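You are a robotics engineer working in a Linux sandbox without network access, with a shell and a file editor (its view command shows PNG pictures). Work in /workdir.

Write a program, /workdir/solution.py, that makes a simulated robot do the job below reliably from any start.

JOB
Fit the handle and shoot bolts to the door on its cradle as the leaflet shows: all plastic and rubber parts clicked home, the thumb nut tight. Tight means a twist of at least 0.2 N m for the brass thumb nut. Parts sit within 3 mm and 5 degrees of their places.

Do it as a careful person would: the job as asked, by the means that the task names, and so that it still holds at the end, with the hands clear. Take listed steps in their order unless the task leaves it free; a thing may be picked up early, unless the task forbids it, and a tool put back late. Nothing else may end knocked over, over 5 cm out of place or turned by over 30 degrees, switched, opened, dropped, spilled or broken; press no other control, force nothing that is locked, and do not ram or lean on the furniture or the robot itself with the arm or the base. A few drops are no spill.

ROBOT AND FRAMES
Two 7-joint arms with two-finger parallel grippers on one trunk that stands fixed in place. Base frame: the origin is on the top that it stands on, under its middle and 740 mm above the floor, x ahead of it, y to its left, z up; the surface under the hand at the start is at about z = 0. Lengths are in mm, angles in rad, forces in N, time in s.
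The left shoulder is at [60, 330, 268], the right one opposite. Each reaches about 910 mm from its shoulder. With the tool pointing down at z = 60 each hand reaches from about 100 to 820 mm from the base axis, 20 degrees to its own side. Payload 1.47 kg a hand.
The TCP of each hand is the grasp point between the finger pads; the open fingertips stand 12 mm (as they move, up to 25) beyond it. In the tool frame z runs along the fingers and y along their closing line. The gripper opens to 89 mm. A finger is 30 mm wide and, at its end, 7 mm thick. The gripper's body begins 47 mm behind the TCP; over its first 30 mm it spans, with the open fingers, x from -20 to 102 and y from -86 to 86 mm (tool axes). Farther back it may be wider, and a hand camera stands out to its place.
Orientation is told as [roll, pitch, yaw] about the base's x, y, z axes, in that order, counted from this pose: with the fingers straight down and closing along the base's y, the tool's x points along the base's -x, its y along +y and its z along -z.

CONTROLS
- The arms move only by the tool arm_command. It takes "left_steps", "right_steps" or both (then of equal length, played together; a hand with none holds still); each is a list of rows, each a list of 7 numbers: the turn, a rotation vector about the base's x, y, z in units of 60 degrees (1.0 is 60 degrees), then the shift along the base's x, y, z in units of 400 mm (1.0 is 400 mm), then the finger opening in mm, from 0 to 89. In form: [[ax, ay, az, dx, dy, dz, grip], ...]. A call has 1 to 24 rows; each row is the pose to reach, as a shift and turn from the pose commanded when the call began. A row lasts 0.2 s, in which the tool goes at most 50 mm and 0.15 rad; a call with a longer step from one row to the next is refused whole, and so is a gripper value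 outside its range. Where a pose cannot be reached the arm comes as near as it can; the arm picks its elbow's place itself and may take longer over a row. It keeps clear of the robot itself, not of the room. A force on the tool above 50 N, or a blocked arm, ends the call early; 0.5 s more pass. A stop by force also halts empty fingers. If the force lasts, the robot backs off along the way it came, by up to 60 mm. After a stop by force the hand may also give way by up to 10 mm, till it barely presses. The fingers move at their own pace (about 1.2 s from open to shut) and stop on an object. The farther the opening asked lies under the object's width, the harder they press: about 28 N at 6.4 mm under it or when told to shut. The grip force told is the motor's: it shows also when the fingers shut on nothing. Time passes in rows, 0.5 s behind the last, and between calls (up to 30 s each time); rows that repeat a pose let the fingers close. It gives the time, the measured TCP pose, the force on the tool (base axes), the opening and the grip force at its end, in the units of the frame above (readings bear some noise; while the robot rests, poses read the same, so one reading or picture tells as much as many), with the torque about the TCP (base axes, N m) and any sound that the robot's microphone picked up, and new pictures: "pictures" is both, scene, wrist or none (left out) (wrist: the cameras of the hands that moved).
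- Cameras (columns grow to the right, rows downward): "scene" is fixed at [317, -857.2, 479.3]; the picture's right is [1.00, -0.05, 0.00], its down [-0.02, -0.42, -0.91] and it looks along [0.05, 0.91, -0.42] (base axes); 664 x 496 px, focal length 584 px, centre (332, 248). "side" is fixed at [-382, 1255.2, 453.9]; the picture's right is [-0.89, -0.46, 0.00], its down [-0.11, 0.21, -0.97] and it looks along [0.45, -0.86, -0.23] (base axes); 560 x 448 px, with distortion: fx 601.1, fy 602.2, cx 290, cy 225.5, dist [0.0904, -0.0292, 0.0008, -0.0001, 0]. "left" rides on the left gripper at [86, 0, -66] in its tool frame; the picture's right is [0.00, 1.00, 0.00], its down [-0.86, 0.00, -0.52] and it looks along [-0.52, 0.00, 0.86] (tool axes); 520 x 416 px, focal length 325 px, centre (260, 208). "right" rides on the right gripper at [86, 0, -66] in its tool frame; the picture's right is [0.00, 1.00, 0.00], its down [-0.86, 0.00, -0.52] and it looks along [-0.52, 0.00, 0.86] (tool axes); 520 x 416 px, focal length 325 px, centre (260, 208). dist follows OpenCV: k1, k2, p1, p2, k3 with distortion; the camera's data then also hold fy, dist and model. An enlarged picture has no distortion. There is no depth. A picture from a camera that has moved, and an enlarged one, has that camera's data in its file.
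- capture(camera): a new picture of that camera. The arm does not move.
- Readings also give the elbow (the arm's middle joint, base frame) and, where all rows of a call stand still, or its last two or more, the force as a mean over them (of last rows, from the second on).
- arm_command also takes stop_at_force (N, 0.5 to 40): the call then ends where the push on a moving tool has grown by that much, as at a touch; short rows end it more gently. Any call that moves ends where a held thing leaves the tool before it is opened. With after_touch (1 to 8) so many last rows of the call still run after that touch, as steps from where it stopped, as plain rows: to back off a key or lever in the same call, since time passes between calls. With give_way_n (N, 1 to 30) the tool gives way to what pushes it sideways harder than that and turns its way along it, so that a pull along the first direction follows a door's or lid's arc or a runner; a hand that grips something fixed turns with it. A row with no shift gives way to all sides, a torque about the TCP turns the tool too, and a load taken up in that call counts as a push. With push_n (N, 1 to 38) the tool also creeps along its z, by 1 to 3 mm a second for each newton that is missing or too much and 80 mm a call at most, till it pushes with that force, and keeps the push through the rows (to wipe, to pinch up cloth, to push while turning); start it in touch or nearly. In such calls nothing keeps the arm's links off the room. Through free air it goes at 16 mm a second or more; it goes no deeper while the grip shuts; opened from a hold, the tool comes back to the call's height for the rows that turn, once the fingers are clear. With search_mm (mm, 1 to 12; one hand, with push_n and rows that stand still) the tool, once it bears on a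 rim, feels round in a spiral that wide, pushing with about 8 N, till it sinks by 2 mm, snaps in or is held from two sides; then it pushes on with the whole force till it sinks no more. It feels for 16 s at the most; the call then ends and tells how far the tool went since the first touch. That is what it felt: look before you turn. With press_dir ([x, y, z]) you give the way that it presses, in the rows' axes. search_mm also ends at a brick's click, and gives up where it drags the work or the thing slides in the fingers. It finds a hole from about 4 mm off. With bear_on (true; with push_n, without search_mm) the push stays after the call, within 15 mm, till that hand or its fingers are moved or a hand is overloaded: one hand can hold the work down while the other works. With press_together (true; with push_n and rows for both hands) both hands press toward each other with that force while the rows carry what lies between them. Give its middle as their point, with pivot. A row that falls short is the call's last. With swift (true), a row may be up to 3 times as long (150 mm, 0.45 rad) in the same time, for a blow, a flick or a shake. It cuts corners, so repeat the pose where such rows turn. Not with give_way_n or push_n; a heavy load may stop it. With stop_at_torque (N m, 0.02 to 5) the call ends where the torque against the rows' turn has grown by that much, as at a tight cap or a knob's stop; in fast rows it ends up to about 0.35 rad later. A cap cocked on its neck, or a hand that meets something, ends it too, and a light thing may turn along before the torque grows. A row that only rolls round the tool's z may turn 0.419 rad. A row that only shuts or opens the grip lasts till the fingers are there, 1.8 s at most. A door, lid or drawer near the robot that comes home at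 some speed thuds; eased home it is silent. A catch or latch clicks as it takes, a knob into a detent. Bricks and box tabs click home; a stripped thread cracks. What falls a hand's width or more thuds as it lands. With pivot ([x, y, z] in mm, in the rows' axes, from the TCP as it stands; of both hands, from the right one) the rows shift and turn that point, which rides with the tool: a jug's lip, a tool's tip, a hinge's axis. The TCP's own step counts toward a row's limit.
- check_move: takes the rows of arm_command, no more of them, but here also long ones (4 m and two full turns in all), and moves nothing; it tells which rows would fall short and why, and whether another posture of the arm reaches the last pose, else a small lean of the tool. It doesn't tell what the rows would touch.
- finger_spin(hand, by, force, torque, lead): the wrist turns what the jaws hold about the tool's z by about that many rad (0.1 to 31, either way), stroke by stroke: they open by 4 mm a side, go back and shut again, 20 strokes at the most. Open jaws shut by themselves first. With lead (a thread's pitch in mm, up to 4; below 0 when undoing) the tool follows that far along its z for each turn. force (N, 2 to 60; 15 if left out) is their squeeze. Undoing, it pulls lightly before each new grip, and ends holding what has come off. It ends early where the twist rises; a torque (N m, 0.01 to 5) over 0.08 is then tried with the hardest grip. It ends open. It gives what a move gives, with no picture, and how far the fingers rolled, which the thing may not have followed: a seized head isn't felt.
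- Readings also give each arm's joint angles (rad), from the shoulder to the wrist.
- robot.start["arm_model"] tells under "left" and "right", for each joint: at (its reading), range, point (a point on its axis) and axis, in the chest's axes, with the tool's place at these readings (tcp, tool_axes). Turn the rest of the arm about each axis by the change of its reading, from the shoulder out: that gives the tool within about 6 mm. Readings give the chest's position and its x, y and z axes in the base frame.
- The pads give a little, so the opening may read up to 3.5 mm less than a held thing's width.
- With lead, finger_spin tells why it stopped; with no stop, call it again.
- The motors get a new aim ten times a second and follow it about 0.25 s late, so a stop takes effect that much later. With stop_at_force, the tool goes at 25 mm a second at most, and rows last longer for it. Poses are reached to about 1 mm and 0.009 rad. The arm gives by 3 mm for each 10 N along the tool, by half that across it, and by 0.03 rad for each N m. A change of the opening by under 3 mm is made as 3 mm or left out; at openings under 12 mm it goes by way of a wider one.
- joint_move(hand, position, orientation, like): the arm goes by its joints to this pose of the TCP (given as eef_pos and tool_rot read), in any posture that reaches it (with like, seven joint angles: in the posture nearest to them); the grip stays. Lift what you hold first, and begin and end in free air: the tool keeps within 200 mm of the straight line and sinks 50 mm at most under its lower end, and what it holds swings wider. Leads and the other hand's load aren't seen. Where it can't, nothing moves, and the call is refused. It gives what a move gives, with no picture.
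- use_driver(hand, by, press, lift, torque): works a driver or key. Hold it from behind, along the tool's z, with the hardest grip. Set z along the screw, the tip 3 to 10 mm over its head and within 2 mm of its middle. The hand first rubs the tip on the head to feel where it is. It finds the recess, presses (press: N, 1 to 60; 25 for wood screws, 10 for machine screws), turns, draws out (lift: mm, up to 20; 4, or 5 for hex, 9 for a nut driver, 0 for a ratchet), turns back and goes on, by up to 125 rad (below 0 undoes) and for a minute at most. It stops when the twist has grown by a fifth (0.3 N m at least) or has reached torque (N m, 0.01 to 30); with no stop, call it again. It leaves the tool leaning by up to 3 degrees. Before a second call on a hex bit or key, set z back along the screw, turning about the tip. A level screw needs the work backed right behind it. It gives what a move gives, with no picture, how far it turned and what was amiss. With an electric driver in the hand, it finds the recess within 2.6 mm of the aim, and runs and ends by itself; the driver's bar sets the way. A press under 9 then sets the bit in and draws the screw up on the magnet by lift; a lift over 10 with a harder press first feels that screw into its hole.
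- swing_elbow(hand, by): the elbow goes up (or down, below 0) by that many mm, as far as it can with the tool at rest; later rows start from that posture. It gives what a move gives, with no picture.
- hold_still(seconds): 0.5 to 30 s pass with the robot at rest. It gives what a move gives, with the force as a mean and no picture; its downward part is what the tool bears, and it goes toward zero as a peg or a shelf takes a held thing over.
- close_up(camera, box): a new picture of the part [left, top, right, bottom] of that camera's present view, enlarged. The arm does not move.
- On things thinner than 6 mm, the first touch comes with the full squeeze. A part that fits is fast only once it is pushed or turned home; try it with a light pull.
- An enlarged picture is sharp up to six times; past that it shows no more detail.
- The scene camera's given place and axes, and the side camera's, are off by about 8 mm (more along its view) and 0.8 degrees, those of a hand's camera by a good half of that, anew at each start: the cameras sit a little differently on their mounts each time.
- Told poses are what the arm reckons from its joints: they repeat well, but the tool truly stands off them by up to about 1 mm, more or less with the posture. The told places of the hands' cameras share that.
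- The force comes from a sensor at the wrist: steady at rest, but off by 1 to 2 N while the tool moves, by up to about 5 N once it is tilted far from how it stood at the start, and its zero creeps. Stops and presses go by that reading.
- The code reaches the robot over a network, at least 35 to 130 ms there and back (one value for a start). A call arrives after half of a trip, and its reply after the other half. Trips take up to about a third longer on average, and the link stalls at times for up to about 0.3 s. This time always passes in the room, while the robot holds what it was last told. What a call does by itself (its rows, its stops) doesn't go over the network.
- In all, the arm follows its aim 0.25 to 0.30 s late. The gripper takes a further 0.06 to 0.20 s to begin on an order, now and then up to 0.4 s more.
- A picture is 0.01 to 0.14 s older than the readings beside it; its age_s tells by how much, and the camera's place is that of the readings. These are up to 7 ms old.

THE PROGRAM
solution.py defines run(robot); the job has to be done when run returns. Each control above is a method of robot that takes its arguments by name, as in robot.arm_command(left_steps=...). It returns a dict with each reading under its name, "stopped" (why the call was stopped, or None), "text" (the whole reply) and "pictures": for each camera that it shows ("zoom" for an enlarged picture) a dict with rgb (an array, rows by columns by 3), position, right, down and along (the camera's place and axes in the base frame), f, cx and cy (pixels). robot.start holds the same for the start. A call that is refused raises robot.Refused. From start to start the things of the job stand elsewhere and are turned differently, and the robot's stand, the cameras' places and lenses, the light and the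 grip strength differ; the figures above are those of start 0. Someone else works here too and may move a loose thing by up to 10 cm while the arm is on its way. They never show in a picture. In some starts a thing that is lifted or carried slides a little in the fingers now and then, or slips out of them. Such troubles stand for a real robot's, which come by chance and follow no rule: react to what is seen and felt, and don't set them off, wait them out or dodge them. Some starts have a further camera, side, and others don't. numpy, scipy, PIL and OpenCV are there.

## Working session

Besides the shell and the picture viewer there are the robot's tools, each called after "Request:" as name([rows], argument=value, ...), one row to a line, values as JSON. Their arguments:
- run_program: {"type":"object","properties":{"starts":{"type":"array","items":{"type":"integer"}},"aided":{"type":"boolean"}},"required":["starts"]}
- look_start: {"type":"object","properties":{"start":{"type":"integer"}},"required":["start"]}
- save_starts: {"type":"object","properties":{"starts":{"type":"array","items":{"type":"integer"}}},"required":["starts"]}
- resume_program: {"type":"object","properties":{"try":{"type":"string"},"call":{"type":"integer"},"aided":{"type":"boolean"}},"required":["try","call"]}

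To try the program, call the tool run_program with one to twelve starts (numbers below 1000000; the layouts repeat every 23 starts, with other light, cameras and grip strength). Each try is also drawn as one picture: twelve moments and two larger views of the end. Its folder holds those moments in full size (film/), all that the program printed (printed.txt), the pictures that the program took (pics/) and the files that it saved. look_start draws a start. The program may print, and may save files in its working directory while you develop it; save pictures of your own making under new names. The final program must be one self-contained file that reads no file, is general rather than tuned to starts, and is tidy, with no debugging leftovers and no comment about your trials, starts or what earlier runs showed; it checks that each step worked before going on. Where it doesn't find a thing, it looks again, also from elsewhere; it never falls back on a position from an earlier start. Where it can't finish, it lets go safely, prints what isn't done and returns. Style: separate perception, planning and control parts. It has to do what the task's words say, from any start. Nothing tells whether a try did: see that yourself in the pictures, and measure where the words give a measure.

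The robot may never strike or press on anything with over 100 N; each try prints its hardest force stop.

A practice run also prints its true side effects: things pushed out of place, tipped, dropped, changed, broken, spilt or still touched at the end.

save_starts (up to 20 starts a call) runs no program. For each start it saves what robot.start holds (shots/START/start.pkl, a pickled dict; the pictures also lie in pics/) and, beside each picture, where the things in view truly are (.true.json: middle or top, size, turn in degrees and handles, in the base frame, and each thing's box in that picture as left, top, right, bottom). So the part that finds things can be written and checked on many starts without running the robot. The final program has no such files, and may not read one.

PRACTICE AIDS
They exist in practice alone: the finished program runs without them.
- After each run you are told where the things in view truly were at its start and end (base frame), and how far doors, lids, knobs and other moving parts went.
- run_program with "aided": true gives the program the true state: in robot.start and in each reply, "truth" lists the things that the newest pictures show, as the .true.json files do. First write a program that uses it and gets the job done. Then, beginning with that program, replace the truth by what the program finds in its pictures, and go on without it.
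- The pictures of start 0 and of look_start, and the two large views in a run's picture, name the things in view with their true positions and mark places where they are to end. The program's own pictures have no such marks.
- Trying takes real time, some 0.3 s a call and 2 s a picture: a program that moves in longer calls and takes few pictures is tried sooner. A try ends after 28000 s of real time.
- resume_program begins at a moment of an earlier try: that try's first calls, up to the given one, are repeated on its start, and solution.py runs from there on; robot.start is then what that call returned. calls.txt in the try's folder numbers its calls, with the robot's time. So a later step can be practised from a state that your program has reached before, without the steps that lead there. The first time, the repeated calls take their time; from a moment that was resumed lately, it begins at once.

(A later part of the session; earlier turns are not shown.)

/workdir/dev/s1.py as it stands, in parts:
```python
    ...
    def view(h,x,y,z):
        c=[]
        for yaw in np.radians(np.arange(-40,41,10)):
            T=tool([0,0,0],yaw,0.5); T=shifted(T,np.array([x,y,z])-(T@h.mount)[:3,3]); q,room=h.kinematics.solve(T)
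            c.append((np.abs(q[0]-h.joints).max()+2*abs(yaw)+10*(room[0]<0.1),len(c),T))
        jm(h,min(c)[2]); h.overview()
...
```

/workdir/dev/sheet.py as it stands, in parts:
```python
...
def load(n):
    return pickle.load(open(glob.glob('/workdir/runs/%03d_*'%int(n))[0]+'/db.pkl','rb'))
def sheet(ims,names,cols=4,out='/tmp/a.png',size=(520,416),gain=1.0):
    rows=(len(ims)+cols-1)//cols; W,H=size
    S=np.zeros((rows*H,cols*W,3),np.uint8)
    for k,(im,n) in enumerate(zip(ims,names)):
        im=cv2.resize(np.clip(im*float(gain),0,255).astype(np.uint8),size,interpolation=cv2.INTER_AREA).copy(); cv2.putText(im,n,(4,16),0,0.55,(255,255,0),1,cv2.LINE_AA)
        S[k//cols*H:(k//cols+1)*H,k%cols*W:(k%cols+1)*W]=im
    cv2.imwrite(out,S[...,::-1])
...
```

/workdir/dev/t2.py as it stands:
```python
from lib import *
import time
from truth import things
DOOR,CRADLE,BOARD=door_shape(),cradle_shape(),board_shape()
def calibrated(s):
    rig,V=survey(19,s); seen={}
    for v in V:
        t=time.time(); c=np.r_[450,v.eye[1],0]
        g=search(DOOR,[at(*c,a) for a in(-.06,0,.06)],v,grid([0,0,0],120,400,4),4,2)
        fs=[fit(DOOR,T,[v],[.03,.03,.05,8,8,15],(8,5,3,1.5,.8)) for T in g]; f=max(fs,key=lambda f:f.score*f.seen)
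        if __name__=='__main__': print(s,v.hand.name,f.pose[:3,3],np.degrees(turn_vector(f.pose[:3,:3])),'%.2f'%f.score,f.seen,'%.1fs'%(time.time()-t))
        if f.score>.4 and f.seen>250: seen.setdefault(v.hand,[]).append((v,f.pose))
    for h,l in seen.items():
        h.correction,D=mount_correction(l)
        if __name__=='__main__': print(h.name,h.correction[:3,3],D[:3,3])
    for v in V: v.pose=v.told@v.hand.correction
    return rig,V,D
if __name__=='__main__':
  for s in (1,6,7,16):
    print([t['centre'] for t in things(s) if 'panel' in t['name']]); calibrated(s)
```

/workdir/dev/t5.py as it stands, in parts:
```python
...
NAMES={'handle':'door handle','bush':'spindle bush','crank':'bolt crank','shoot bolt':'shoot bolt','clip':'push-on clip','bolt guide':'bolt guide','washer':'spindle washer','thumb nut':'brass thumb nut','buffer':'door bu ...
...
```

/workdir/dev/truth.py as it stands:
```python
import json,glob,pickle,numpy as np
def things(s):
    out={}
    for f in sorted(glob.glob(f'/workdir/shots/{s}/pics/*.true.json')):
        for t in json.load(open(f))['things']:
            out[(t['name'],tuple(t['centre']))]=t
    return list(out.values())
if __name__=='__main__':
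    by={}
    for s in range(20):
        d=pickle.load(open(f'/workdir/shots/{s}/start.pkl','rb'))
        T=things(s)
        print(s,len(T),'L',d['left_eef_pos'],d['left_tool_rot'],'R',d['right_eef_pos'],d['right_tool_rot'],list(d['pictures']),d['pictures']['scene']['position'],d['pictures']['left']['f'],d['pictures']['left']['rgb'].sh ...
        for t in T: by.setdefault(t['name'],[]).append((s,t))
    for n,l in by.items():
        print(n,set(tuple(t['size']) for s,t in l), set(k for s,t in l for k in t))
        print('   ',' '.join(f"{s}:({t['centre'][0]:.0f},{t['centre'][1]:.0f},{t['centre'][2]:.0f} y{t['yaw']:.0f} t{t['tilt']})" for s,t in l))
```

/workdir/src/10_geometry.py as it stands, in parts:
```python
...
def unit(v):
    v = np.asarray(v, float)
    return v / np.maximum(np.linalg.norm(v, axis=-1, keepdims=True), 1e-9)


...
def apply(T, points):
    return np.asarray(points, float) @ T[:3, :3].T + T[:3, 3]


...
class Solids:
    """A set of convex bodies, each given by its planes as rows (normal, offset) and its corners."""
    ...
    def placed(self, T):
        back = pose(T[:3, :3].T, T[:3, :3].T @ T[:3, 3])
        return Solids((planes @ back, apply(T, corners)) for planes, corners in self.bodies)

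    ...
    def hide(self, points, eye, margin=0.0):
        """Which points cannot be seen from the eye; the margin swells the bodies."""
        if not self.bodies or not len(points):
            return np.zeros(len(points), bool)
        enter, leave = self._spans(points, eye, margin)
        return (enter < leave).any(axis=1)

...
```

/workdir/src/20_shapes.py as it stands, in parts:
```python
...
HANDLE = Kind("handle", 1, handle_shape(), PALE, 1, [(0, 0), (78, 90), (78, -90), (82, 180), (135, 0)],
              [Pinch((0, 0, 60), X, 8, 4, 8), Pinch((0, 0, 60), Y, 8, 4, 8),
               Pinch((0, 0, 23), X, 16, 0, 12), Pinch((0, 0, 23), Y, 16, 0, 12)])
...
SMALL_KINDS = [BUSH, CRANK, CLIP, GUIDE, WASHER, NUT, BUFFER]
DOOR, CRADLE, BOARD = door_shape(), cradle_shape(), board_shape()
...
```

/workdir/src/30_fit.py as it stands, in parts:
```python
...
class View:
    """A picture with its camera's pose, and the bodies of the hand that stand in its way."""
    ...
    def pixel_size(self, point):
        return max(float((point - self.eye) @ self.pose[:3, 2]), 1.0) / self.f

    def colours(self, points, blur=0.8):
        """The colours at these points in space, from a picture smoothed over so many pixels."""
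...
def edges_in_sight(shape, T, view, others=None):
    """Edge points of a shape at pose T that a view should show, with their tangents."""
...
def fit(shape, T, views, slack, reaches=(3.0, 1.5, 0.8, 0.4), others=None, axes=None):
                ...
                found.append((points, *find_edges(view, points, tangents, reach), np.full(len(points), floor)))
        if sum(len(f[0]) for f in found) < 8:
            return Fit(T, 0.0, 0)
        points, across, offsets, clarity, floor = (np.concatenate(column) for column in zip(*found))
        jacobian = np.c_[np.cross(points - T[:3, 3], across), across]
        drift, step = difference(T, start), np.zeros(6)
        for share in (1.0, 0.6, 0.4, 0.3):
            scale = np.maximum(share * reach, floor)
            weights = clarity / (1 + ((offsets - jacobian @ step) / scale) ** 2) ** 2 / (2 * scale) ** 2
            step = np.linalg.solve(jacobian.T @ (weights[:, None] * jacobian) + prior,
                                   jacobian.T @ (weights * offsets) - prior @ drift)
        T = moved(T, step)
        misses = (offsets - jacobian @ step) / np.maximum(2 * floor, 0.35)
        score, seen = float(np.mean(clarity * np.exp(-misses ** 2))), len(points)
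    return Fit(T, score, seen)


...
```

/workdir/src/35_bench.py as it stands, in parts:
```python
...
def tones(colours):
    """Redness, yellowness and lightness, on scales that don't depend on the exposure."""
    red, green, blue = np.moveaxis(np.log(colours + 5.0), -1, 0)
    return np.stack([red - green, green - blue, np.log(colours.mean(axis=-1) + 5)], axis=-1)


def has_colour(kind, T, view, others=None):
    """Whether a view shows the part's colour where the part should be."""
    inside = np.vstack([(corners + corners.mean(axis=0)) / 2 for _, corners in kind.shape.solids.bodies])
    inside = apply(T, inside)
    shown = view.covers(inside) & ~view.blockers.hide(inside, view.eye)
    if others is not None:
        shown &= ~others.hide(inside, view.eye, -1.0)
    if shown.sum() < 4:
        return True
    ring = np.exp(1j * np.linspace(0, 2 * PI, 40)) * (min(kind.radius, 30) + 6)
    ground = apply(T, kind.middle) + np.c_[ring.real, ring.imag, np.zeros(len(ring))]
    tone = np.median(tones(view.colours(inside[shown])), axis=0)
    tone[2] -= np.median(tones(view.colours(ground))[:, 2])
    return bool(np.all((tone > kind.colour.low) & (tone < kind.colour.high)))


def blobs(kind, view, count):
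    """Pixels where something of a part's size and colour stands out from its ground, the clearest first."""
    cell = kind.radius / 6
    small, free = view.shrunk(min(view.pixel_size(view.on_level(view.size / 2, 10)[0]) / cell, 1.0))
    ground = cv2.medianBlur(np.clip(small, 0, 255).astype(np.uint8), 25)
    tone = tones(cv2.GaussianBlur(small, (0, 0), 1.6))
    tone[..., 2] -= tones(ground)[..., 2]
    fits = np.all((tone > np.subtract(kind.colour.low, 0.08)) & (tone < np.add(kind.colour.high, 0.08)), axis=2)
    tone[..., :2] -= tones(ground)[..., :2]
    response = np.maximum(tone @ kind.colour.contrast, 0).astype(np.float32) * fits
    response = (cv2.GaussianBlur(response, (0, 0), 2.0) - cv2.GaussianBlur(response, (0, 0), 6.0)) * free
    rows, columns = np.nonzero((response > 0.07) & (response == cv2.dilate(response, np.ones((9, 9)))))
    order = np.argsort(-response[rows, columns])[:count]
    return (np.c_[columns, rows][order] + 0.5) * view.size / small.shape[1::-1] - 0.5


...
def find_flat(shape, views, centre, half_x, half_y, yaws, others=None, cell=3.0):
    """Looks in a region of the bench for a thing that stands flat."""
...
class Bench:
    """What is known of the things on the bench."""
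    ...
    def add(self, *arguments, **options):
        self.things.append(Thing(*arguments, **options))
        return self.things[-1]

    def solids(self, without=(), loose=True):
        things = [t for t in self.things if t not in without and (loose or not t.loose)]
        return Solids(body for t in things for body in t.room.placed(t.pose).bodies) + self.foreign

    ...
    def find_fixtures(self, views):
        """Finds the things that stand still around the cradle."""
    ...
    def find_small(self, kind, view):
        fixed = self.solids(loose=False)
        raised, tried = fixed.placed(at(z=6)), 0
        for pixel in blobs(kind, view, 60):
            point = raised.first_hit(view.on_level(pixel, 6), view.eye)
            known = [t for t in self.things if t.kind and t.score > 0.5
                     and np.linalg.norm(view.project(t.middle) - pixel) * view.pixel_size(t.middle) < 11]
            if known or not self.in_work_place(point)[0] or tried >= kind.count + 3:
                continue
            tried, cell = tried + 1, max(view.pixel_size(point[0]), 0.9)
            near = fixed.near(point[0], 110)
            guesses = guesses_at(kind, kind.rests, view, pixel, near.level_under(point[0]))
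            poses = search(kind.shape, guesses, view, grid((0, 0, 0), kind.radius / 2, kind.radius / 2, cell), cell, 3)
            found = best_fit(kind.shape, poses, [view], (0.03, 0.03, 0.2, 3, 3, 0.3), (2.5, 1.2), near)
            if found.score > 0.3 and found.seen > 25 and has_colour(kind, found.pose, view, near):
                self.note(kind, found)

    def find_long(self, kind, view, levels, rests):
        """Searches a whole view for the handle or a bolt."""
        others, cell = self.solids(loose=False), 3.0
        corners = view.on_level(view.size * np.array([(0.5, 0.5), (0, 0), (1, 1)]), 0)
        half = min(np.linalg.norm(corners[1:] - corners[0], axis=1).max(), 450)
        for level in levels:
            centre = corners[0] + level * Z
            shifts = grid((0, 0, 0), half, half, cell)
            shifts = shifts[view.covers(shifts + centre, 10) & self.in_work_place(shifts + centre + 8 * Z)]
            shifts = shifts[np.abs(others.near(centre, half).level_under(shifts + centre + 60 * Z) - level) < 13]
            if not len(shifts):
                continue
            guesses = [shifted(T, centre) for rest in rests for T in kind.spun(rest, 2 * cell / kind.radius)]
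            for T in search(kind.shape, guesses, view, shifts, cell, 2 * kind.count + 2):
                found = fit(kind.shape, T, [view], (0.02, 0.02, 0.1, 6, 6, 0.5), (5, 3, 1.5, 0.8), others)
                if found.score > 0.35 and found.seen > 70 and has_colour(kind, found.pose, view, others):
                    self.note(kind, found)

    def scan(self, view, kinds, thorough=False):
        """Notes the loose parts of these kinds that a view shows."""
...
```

```bash
cd /workdir/dev && python truth.py | tail -22 | cut -c1-2600
```

```text
18 16 L [389.7, -37.7, 305.3] [0.0, 0.0, 0.0] R [68.1, -730.7, 352.7] [-0.002, 0.0, 0.0] ['scene', 'right', 'left', 'side'] [   -5.4 -1201.1   727.9] 325.2 (416, 520, 3) [0.1, 0.1, 268.1]
19 16 L [421.3, 192.5, 303.9] [0.0, -0.002, 0.002] R [432.2, -163.5, 278.4] [0.003, 0.0, 0.003] ['scene', 'right', 'left', 'side'] [  31.2   22.6 1067.5] 325.2 (416, 520, 3) [0.1, -0.1, 268.0]
door handle {(97.0, 34.0, 86.0)} {'yaw', 'tilt', 'name', 'foot_top_z', 'box', 'size', 'centre'}
    0:(325,511,43 y21 t0) 1:(381,114,43 y117 t0) 2:(543,363,43 y-163 t0) 3:(541,484,43 y-56 t0) 4:(465,-91,43 y-101 t0) 5:(468,-45,43 y94 t0) 6:(486,272,43 y116 t0) 7:(503,552,43 y94 t0) 8:(640,-65,43 y100 t0) 9:(448,216,43 y-102 t0) 10:(522,44,43 y85 t0) 11:(568,248,43 y175 t0) 12:(502,519,43 y61 t0) 13:(468,129,43 y117 t0) 14:(552,318,43 y47 t0) 15:(256,488,43 y16 t0) 16:(458,-49,43 y-166 t0) 17:(490,415,43 y-70 t0) 18:(483,-39,43 y163 t0) 19:(568,458,43 y-180 t0)
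loft door panel {(360.0, 138.0, 26.0)} {'yaw', 'tilt', 'name', 'foot_top_z', 'box', 'size', 'centre'}
    0:(448,110,13 y-90 t0) 1:(445,-166,13 y-89 t0) 2:(444,34,13 y-91 t0) 3:(445,77,13 y-92 t0) 4:(446,-357,13 y-88 t0) 5:(454,-348,13 y-92 t0) 6:(449,23,13 y-89 t0) 7:(444,142,13 y-89 t0) 8:(453,-408,13 y-87 t0) 9:(451,-93,13 y-87 t0) 10:(455,-334,13 y-89 t0) 11:(456,-44,13 y-88 t0) 12:(454,125,13 y-90 t0) 13:(447,-173,13 y-87 t0) 14:(452,65,13 y-88 t0) 15:(449,114,13 y-91 t0) 16:(455,-366,13 y-90 t0) 17:(459,128,13 y-90 t0) 18:(454,-375,13 y-90 t0) 19:(439,151,13 y-88 t0)
bolt crank {(26.0, 54.0, 16.0)} {'yaw', 'tilt', 'name', 'foot_top_z', 'box', 'size', 'centre'}
    0:(226,416,8 y-103 t0) 1:(297,222,8 y-99 t0) 2:(129,45,8 y-171 t0) 3:(557,379,8 y17 t0) 4:(132,-224,8 y-165 t0) 5:(68,-101,8 y112 t0) 6:(124,235,8 y40 t0) 7:(608,405,8 y-130 t0) 8:(428,-25,8 y10 t0) 9:(109,185,8 y111 t0) 10:(86,-60,8 y0 t0) 11:(236,305,8 y117 t0) 12:(507,388,8 y58 t0) 13:(96,-146,8 y153 t0) 14:(253,402,8 y-78 t0) 15:(481,565,8 y-2 t0) 16:(172,-1,8 y-171 t0) 17:(313,501,8 y6 t0) 18:(462,-121,8 y72 t0) 19:(206,462,8 y8 t0)
shoot bolt {(203.0, 12.0, 4.0)} {'yaw', 'tilt', 'name', 'foot_top_z', 'box', 'size', 'centre'}
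    0:(394,435,19 y0 t0) 0:(394,389,19 y0 t0) 1:(187,131,19 y20 t0) 1:(203,88,19 y20 t0) 2:(283,308,19 y-1 t0) 2:(282,262,19 y-1 t0) 3:(253,424,19 y-8 t0) 3:(246,378,19 y-8 t0) 4:(310,-28,19 y6 t0) 4:(315,-73,19 y6 t0) 5:(267,-66,19 y-1 t0) 5:(266,-112,19 y-1 t0) 6:(315,317,19 y-4 t0) 6:(311,272,19 y-4 t0) 7:(333,446,19 y17 t0) 7:(347,402,19 y17 t0) 8:(189,-77,19 y-3 t0) 8:(186,-123,19 y-3 t0) 9:(298,219,19 y-7 t0) 9:(293,173,19 y-7 t0) 10:(325,-28,19 y1 t0) 10:(326,-74,19 y1 t0) 11:(185,228,19 y0 t0) 11:(185,182,19 y0 t0) 12:(329,464,19 y-2 t0) 12:(327,418,19 y-2 t0) 13:(298,176,19 y-6 t0) 13:(294,130,19 y-6 t0) 14:(335,334,19 y3 t0) 14:(337,288,19 y3 t0) 15:(349,415,19 y-3 t0) 15:(347,369,19 y-3 t0) 16:(286,-72,19 y-3 t0) 16:(283,-117,19 y-3 t0) 17:(267,427,19 y-1 t0) 17:(267,381,19 y-1 t0) 18:(306,-68,19 y-14 t0) 18:(295,-112,19 y-14 t0) 19:(398,447,19 y-7 t0) 19:(393,401,19 y-7 t0)
spindle washer {(22.0, 22.0, 3.0)} {'yaw', 'tilt', 'name', 'foot_top_z', 'box', 'size', 'centre'}
    0:(394,-122,23 y-90 t0) 1:(410,-436,23 y-90 t0) 2:(432,-238,23 y-93 t0) 3:(432,-169,23 y-90 t0) 4:(410,-636,23 y-90 t0) 5:(410,-636,23 y-90 t0) 6:(393,-234,23 y-91 t0) 7:(410,-136,23 y-90 t0) 8:(410,-636,23 y-90 t0) 9:(358,-329,23 y-93 t0) 10:(410,-636,23 y-90 t0) 11:(397,-326,23 y-92 t0) 12:(410,-136,23 y-90 t0) 13:(410,-436,23 y-90 t0) 14:(400,-217,23 y-90 t0) 15:(410,-136,23 y-90 t0) 16:(410,-636,23 y-90 t0) 17:(410,-136,23 y-90 t0) 18:(426,-655,23 y-89 t0) 19:(453,-151,23 y-89 t0)
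spindle bush {(26.0, 26.0, 13.0)} {'yaw', 'tilt', 'name', 'foot_top_z', 'box', 'size', 'centre'}
    0:(458,-162,7 y166 t0) 1:(177,-627,7 y162 t0) 2:(508,-320,7 y-103 t0) 3:(275,-384,7 y129 t0) 4:(525,-764,7 y-118 t0) 5:(135,-667,7 y-103 t0) 6:(176,51,7 y-125 t0) 7:(266,-297,7 y130 t0) 8:(65,-691,7 y-51 t0) 9:(201,-545,7 y-77 t0) 10:(303,-877,7 y-67 t0) 11:(492,-382,7 y-30 t0) 12:(484,-199,7 y-140 t0) 13:(475,-389,7 y74 t0) 14:(300,-409,7 y174 t0) 15:(168,-58,7 y-64 t0) 16:(252,-599,9 y74 t34) 17:(340,-92,7 y-18 t0) 18:(63,-760,7 y-81 t0) 19:(416,-95,7 y-88 t0)
push-on clip {(14.0, 14.0, 12.0)} {'yaw', 'tilt', 'name', 'foot_top_z', 'box', 'size', 'centre'}
    0:(297,-106,20 y164 t0) 0:(294,-357,6 y-27 t0) 1:(502,-420,6 y119 t0) 1:(470,-384,6 y123 t0) 2:(172,-275,6 y-169 t0) 2:(326,-457,6 y-100 t0) 3:(289,-271,20 y-27 t0) 3:(175,-301,6 y-57 t0) 4:(162,-697,6 y87 t0) 4:(484,-601,6 y-141 t0) 5:(430,-807,6 y95 t0) 5:(451,-566,6 y-116 t0) 6:(237,50,18 y-94 t0) 6:(582,-336,6 y1 t0) 7:(195,-297,6 y-156 t0) 7:(478,-141,6 y36 t0) 8:(233,-345,18 y-66 t0) 8:(253,-407,18 y-56 t0) 9:(130,-116,6 y93 t0) 9:(267,-390,20 y84 t0) 10:(170,-545,6 y90 t0) 10:(464,-558,6 y161 t0) 11:(330,-70,18 y-24 t0) 11:(205,-200,18 y-118 t0) 12:(320,-298,6 y130 t0) 12:(336,74,18 y72 t0) 13:(156,-236,7 y-120 t90) 13:(260,-605,6 y-93 t0) 14:(204,-323,20 y-125 t0) 14:(467,-252,6 y-145 t0) 15:(603,-114,6 y-105 t0) 15:(239,-26,18 y-37 t0) 16:(273,-314,18 y89 t0) 16:(96,-682,6 y-178 t0) 17:(293,-101,6 y-127 t0) 17:(505,-81,6 y10 t0) 18:(243,-789,20 y59 t0) 18:(107,-585,6 y126 t0) 19:(302,13,18 y-8 t0) 19:(419,-331,6 y-83 t0)
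door buffer {(16.0, 16.0, 24.0)} {'yaw', 'tilt', 'name', 'foot_top_z', 'box', 'size', 'centre'}
    0:(116,16,8 y140 t90) 0:(616,-235,8 y57 t90) 1:(104,-541,8 y37 t90) 1:(160,-541,8 y-117 t90) 2:(577,-259,8 y154 t90) 2:(154,-100,8 y-167 t90) 3:(411,-363,8 y159 t90) 3:(257,-334,8 y80 t90) 4:(100,-764,8 y108 t90) 4:(357,-589,8 y-173 t90) 5:(166,-535,8 y46 t90) 5:(531,-685,8 y160 t90) 6:(491,-195,8 y-67 t90) 6:(117,-173,8 y110 t90) 7:(243,-362,8 y-139 t90) 7:(244,-88,12 y90 t180) 8:(123,-454,8 y8 t90) 8:(162,-585,8 y-92 t90) 9:(317,-525,8 y67 t90) 9:(383,-570,8 y65 t90) 10:(491,-739,8 y30 t90) 10:(63,-727,8 y142 t90) 11:(404,-497,8 y149 t90) 11:(312,-557,8 y6 t90) 12:(495,-119,8 y77 t90) 12:(121,-20,8 y64 t90) 13:(118,-586,8 y-11 t90) 13:(525,-462,8 y164 t90) 14:(503,-421,8 y30 t90) 14:(59,-57,8 y-3 t90) 15:(159,118,8 y-1 t90) 15:(507,-328,8 y40 t90) 16:(474,-762,8 y-130 t90) 16:(191,-609,11 y168 t108) 17:(487,-154,8 y73 t90) 17:(152,-34,8 y-35 t90) 18:(556,-718,8 y-86 t90) 18:(245,-870,8 y31 t90) 19:(150,-117,8 y161 t90) 19:(495,-69,8 y89 t90)
bolt guide {(14.0, 38.0, 20.0)} {'yaw', 'tilt', 'name', 'foot_top_z', 'box', 'size', 'centre'}
    0:(224,-319,7 y-156 t90) 0:(81,-98,7 y-98 t90) 0:(424,-320,7 y-133 t90) 0:(382,-269,7 y-118 t90) 1:(143,-156,7 y171 t90) 1:(339,-395,7 y78 t90) 1:(168,-372,7 y-162 t90) 1:(463,-571,7 y-167 t90) 2:(101,-63,7 y167 t90) 2:(426,-459,7 y70 t90) 2:(104,-144,7 y97 t90) 2:(179,-5,7 y-12 t90) 3:(557,-189,7 y117 t90) 3:(131,121,7 y-99 t90) 3:(112,-7,7 y-156 t90) 3:(573,-238,7 y92 t90) 4:(334,-826,7 y-52 t90) 4:(414,-596,7 y65 t90) 4:(79,-598,7 y-136 t90) 4:(20,-491,7 y-101 t90) 5:(59,-490,7 y-139 t90) 5:(48,-600,7 y-142 t90) 5:(120,-468,7 y-7 t90) 5:(35,-691,7 y-4 t90) 6:(364,-456,7 y118 t90) 6:(514,-341,7 y56 t90) 6:(175,-91,10 y163 t180) 6:(224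,-452,7 y-160 t90) 7:(521,-193,7 y112 t90) 7:(411,-318,7 y-63 t90) 7:(357,-119,17 y-13 t0) 7:(100,-213,7 y-169 t90) 8:(430,-820,7 y-83 t90) 8:(69,-749,7 y-72 t90) 8:(155,-852,7 y2 t90) 8:(520,-704,7 y152 t90) 9:(542,-478,7 y-100 t90) 9:(597,-307,7 y46 t90) 9:(151,-235,7 y-43 t90) 9:(510,-345,7 y-138 t90) 10:(589,-652,7 y-156 t90) 10:(246,-587,10 y82 t180) 10:(129,-811,7 y143 t90) 10:(72,-490,7 y-134 t90) 11:(366,-548,7 y86 t90) 11:(174,-153,7 y159 t90) 11:(96,-459,7 y-48 t90) 11:(507,-323,7 y107 t90) 12:(114,64,7 y22 t90) 12:(127,-89,7 y-64 t90) 12:(121,-223,7 y-116 t90) 12:(154,114,7 y-81 t90) 13:(63,-504,7 y86 t90) 13:(319,-639,7 y-136 t90) 13:(551,-548,7 y29 t90) 13:(597,-409,7 y97 t90) 14:(120,-58,7 y177 t90) 14:(128,-117,7 y63 t90) 14:(207,-422,7 y-66 t90) 14:(567,-325,7 y-72 t90) 15:(104,67,7 y-99 t90) 15:(164,64,7 y-154 t90) 15:(85,-2,7 y-153 t90) 15:(114,-225,7 y-143 t90) 16:(227,-823,7 y-140 t90) 16:(148,-512,7 y32 t90) 16:(494,-662,7 y130 t90) 16:(42,-499,7 y-107 t90) 17:(316,-298,7 y-57 t90) 17:(480,-280,7 y134 t90) 17:(32,-126,7 y16 t90) 17:(121,-215,7 y-88 t90) 18:(158,-545,7 y-112 t90) 18:(456,-593,7 y-1 t90) 18:(125,-460,7 y41 t90) 18:(47,-663,7 y15 t90) 19:(164,126,7 y158 t90) 19:(531,-255,7 y160 t90) 19:(90,87,7 y31 t90) 19:(46,-92,7 y162 t90)
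brass thumb nut {(25.0, 25.0, 13.0)} {'yaw', 'tilt', 'name', 'foot_top_z', 'box', 'size', 'centre'}
    0:(457,-234,7 y94 t0) 1:(529,-506,7 y156 t0) 2:(502,-258,7 y110 t0) 3:(140,-107,7 y164 t0) 4:(291,-521,19 y145 t0) 5:(315,-475,19 y-119 t0) 6:(279,-233,21 y134 t0) 7:(309,-246,21 y-122 t0) 8:(380,-706,21 y-141 t0) 9:(476,-478,7 y-2 t0) 10:(92,-665,7 y151 t0) 11:(196,-535,7 y160 t0) 12:(343,-205,21 y76 t0) 13:(259,-478,21 y-86 t0) 14:(321,-290,21 y114 t0) 15:(350,-315,7 y42 t0) 16:(254,-731,21 y43 t0) 17:(320,18,19 y-147 t0) 18:(237,-476,19 y89 t0) 19:(309,-325,7 y170 t0)
```

```bash
cd /workdir/dev && cat > t6.py <<'EOF'
from t2 import *
import pickle
for s in (1,6,7,16):
    rig,V,D=calibrated(s)
    pickle.dump(([dict(rgb=v.rgb.astype(np.float16),told=v.told,pose=v.pose,f=v.f,centre=v.centre,blockers=v.blockers.bodies) for v in V],D),open('/tmp/sv%d.pkl'%s,'wb'))
    if s==7: sheet([v.rgb for v in V[:4]],list('abcd'),2,'/tmp/a.png',(780,624),1.0)
EOF
python t6.py
```

```text
(no output)
```

View /tmp/a.png

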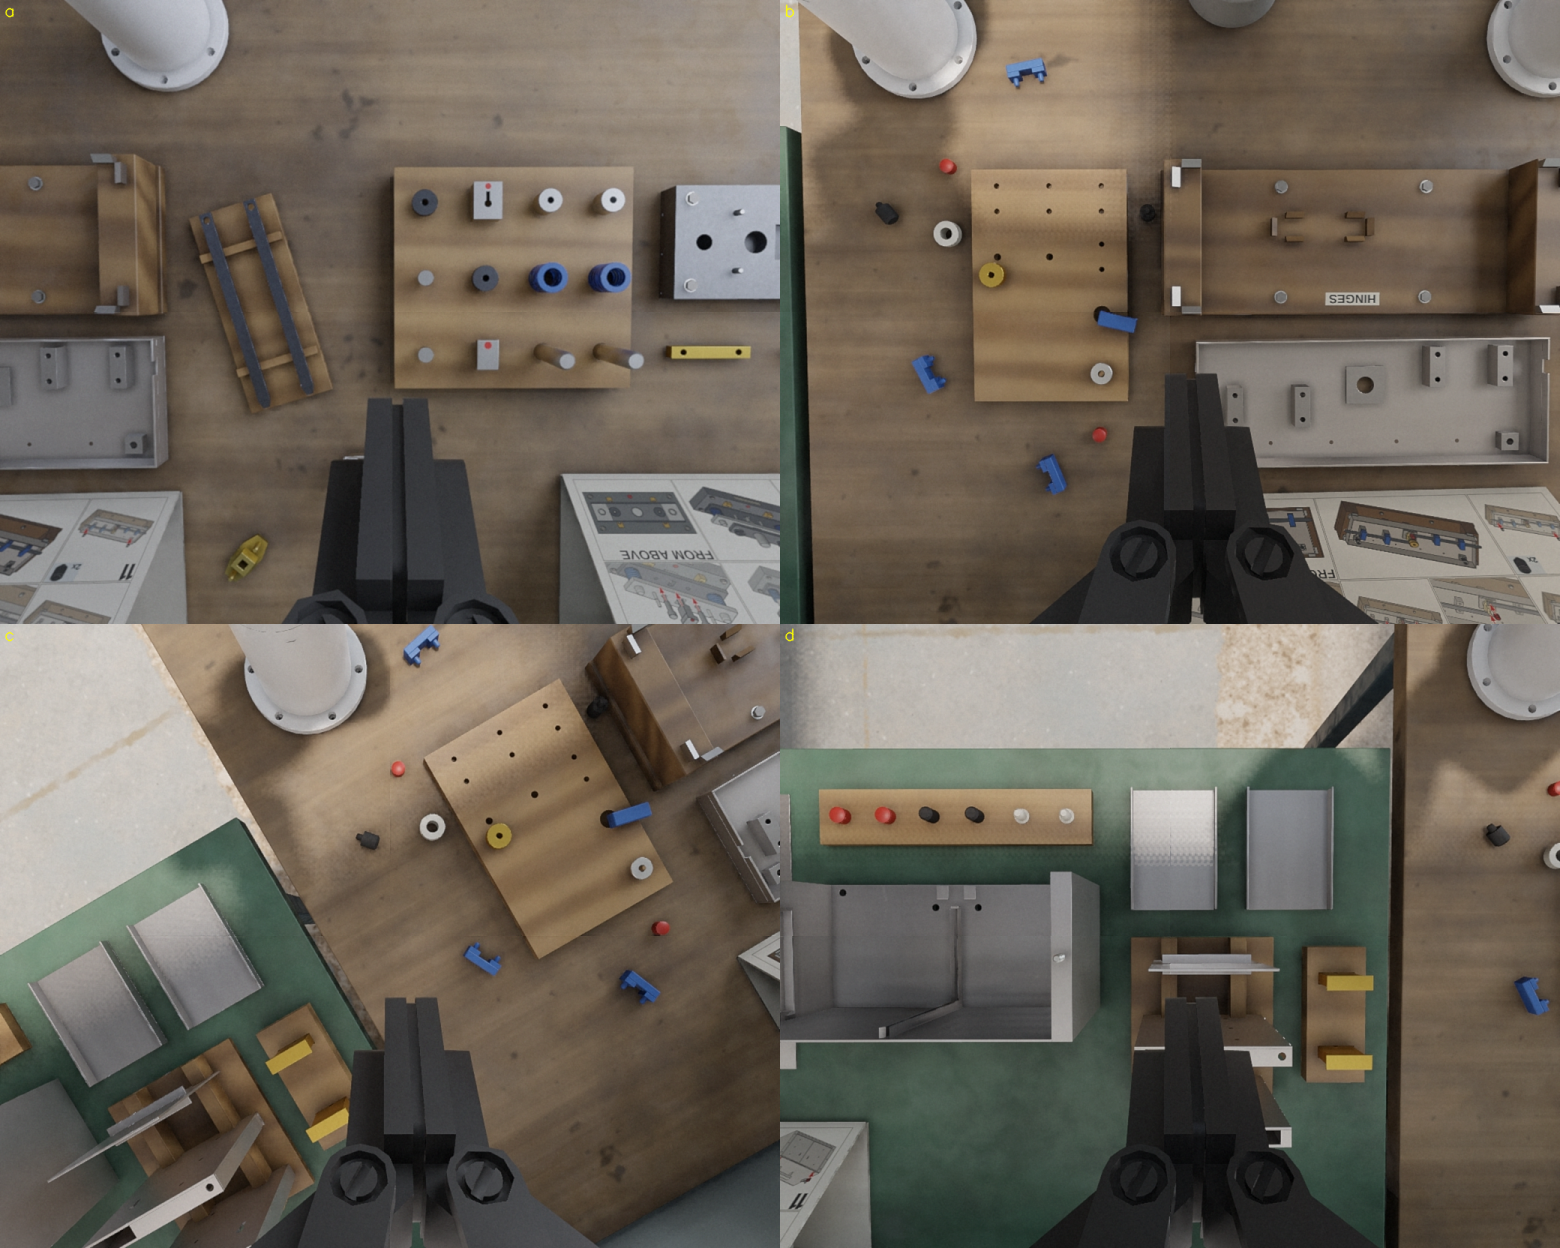

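```bash
cd /workdir && python - <<'EOF'
import re
p='src/30_fit.py'; s=open(p).read()
s=s.replace("""            weights = clarity / (1 + ((offsets - jacobian @ step) / scale) ** 2) ** 2 / (2 * scale) ** 2
""","""            weights = clarity / (1 + ((offsets - jacobian @ step) / scale) ** 2) ** 2 / (2 * scale) ** 2
            weights *= min(1.0, 60 / len(points))  # the errors along an edge don't average out
""")
open(p,'w').write(s)
p='src/35_bench.py'; s=open(p).read()
a=s.index('def has_colour'); b=s.index('def blobs')
s=s[:a]+'''def outline_share(kind, T, view, others=None):
    """The share of a part's outline along which a view shows its colour inside and another outside."""
    points, tangents = edges_in_sight(kind.shape, T, view, others)
    step = unit(np.cross(tangents, points - view.eye)) * max(1.0, 2.3 * view.pixel_size(T[:3, 3]))
    body = kind.shape.solids.placed(T)
    ahead, behind = (body.hide(2 * (points + k * step) - view.eye, view.eye) for k in (1, -1))
    rim = ahead != behind
    if rim.sum() < 6:
        return 0.0
    inward = np.where(ahead[rim, None], step[rim], -step[rim])
    inside, outside = (tones(view.colours(points[rim] + k * inward)) for k in (1, -1))
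    distinct = np.linalg.norm(inside - outside, axis=1) > 0.13
    inside[:, 2] -= outside[:, 2]
    return float(np.mean(distinct & np.all((inside > kind.colour.low) & (inside < kind.colour.high), axis=1)))


'''+s[b:]
s=s.replace("""            if found.score > 0.3 and found.seen > 25 and has_colour(kind, found.pose, view, near):
                self.note(kind, found)""","""            if found.score > 0.3 and found.seen > 25:
                self.note(kind, found, view, near)""")
s=s.replace("""                if found.score > 0.35 and found.seen > 70 and has_colour(kind, found.pose, view, others):
                    self.note(kind, found)""","""                if found.score > 0.35 and found.seen > 70:
                    self.note(kind, found, view, others)""")
s=s.replace("tried >= kind.count + 3","tried >= kind.count + 8")
open(p,'w').write(s)
EOF
cd dev && cat > t7.py <<'EOF'
from lib import *
import time
from truth import things
from t5 import NAMES
def loadsv(s):
    L,D=pickle.load(open('/tmp/sv%d.pkl'%s,'rb')); V=[]
    for d in L:
        v=View(dict(right=d['pose'][:3,0],down=d['pose'][:3,1],along=d['pose'][:3,2],position=d['pose'][:3,3],f=d['f'],cx=d['centre'][0]+.5,cy=d['centre'][1]+.5,rgb=d['rgb'].astype(np.float32)),None,Solids(d['blockers'])); V.append(v)
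    return V,D
if __name__=='__main__':
  rows=[]
  for s in(1,6,7,16):
    V,D=loadsv(s); b=Bench(); b.door=b.add(DOOR,D); T=things(s)
    f=find_flat(CRADLE,V,D[:3,3]+[-160,0,0],90,120,(-.05,0,.05),b.solids()); b.cradle=b.add(CRADLE,f.pose); b.find_fixtures(V)
    def note(kind,found,view,others):
        m=apply(found.pose,kind.middle); true=any(t['name']==NAMES[kind.name] and np.linalg.norm(m[:2]-t['centre'][:2])<15 for t in T)
        rows.append((kind.name,true,round(found.score,2),round(outline_share(kind,found.pose,view,others),2),s,m.round().astype(int).tolist()))
    b.note=note
    for v in V: b.scan(v,SMALL_KINDS+[HANDLE])
  for k in NAMES:
    print(k,'TRUE',sorted((r[3],r[2]) for r in rows if r[0]==k and r[1])[:9]); print('    FALSE',[r[2:] for r in sorted((r for r in rows if r[0]==k and not r[1]),key=lambda r:-r[2]*r[3])[:7]])
EOF
python t7.py; python - <<'EOF'
import pickle
d=pickle.load(open('/workdir/shots/0/start.pkl','rb')); print(d['arm_model']['left']['range'], d['arm_model']['left']['point'])
EOF
```

```text
handle TRUE [(0.5, 0.42), (0.66, 0.66), (0.7, 0.57), (0.74, 0.62), (0.78, 0.57), (0.89, 0.57), (0.93, 0.59)]
    FALSE [(0.46, 0.25, 16, [334, -373, 43]), (0.41, 0.27, 6, [266, 262, 43]), (0.42, 0.04, 1, [327, -174, 43]), (0.57, 0.02, 7, [331, 137, 43]), (0.51, 0.02, 16, [332, -378, 43])]
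bush TRUE [(0.93, 0.86), (1.0, 0.61), (1.0, 0.61), (1.0, 0.79), (1.0, 0.82), (1.0, 0.84)]
    FALSE [(0.82, 0.87, 6, [383, 190, 11]), (0.77, 0.83, 1, [334, -193, 25]), (0.76, 0.84, 1, [334, -186, 25]), (0.73, 0.86, 7, [331, 113, 25]), (0.77, 0.81, 1, [334, -157, 25]), (0.72, 0.85, 16, [334, -397, 25]), (0.74, 0.82, 6, [333, 4, 25])]
crank TRUE [(0.42, 0.82), (0.89, 0.72), (0.92, 0.7), (0.97, 0.65), (0.98, 0.86), (0.99, 0.6), (0.99, 0.69), (1.0, 0.65), (1.0, 0.67)]
    FALSE [(0.55, 0.83, 6, [290, 211, 20]), (0.59, 0.34, 6, [321, 209, 20]), (0.33, 0.54, 7, [307, -245, 22]), (0.3, 0.57, 6, [274, -243, 22]), (0.31, 0.5, 6, [271, -234, 22]), (0.7, 0.19, 16, [321, -194, 23]), (0.3, 0.44, 7, [311, -241, 38])]
shoot bolt TRUE []
    FALSE []
clip TRUE [(0.56, 0.45), (0.87, 0.8), (0.94, 0.74), (1.0, 0.73), (1.0, 0.8), (1.0, 0.82), (1.0, 0.82), (1.0, 0.82), (1.0, 0.83)]
    FALSE [(0.6, 0.7, 6, [208, -172, 40]), (0.49, 0.64, 6, [336, -362, 7]), (0.4, 0.59, 6, [305, -362, 7]), (0.39, 0.6, 6, [236, -362, 8]), (0.38, 0.54, 6, [267, -362, 8]), (0.39, 0.5, 6, [336, -362, 7]), (0.37, 0.45, 6, [320, -363, 8])]
bolt guide TRUE [(0.46, 0.4), (0.7, 0.69), (0.73, 0.7), (0.8, 0.7), (0.82, 0.66), (0.82, 0.75), (0.85, 0.73), (0.89, 0.8), (0.9, 0.77)]
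    FALSE [(0.48, 0.2, 1, [348, -347, 71])]
washer TRUE [(1.0, 0.73), (1.0, 0.84), (1.0, 0.84), (1.0, 0.85), (1.0, 0.89), (1.0, 0.89), (1.0, 0.9), (1.0, 0.91)]
    FALSE [(0.67, 0.77, 16, [393, -199, 1]), (0.48, 0.97, 7, [264, -292, 1]), (0.45, 0.79, 16, [253, -597, 1]), (0.47, 0.73, 1, [339, -192, 13]), (0.47, 0.72, 7, [262, -290, 1]), (0.41, 0.79, 1, [220, -361, 59]), (0.45, 0.71, 1, [338, -193, 13])]
thumb nut TRUE [(0.5, 0.83), (0.67, 0.72), (0.93, 0.78), (0.95, 0.69), (0.97, 0.71), (1.0, 0.73), (1.0, 0.76), (1.0, 0.86)]
    FALSE [(0.48, 0.98, 7, [595, 411, 6]), (0.44, 0.97, 6, [133, 220, 6]), (0.64, 0.64, 6, [251, 290, 19]), (0.48, 0.8, 6, [118, 242, 12]), (0.46, 0.8, 16, [176, -16, 12]), (0.42, 0.86, 7, [608, 397, 12]), (0.45, 0.8, 16, [159, 19, 12])]
buffer TRUE [(0.52, 0.64), (0.71, 0.66), (0.83, 0.73), (0.85, 0.76), (0.91, 0.65), (0.92, 0.78), (0.94, 0.67), (0.97, 0.79), (0.98, 0.63)]
    FALSE [(0.82, 0.96, 7, [623, -407, 12]), (0.54, 1.0, 1, [350, -434, 26]), (0.6, 0.88, 16, [432, -371, 16]), (0.6, 0.84, 1, [450, 18, 10]), (0.53, 0.83, 1, [423, -167, 16]), (0.55, 0.74, 1, [143, -143, 10]), (0.46, 0.81, 16, [421, -74, 13])]
[[-3.05433, 3.05433], [-2.02458, 2.05949], [-3.05433, 3.05433], [-0.05236, 3.15905], [-3.05433, 3.05433], [-1.65806, 3.10669], [-3.05433, 3.05433]] [[60.0, 330.0, 0.0], [60.0, 330.0, 0.0], [27.5, 449.1, 265.7], [72.5, 426.9, 281.2], [363.2, 233.2, 245.5], [363.2, 233.2, 245.5], [423.5, 186.7, 148.6]]
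```

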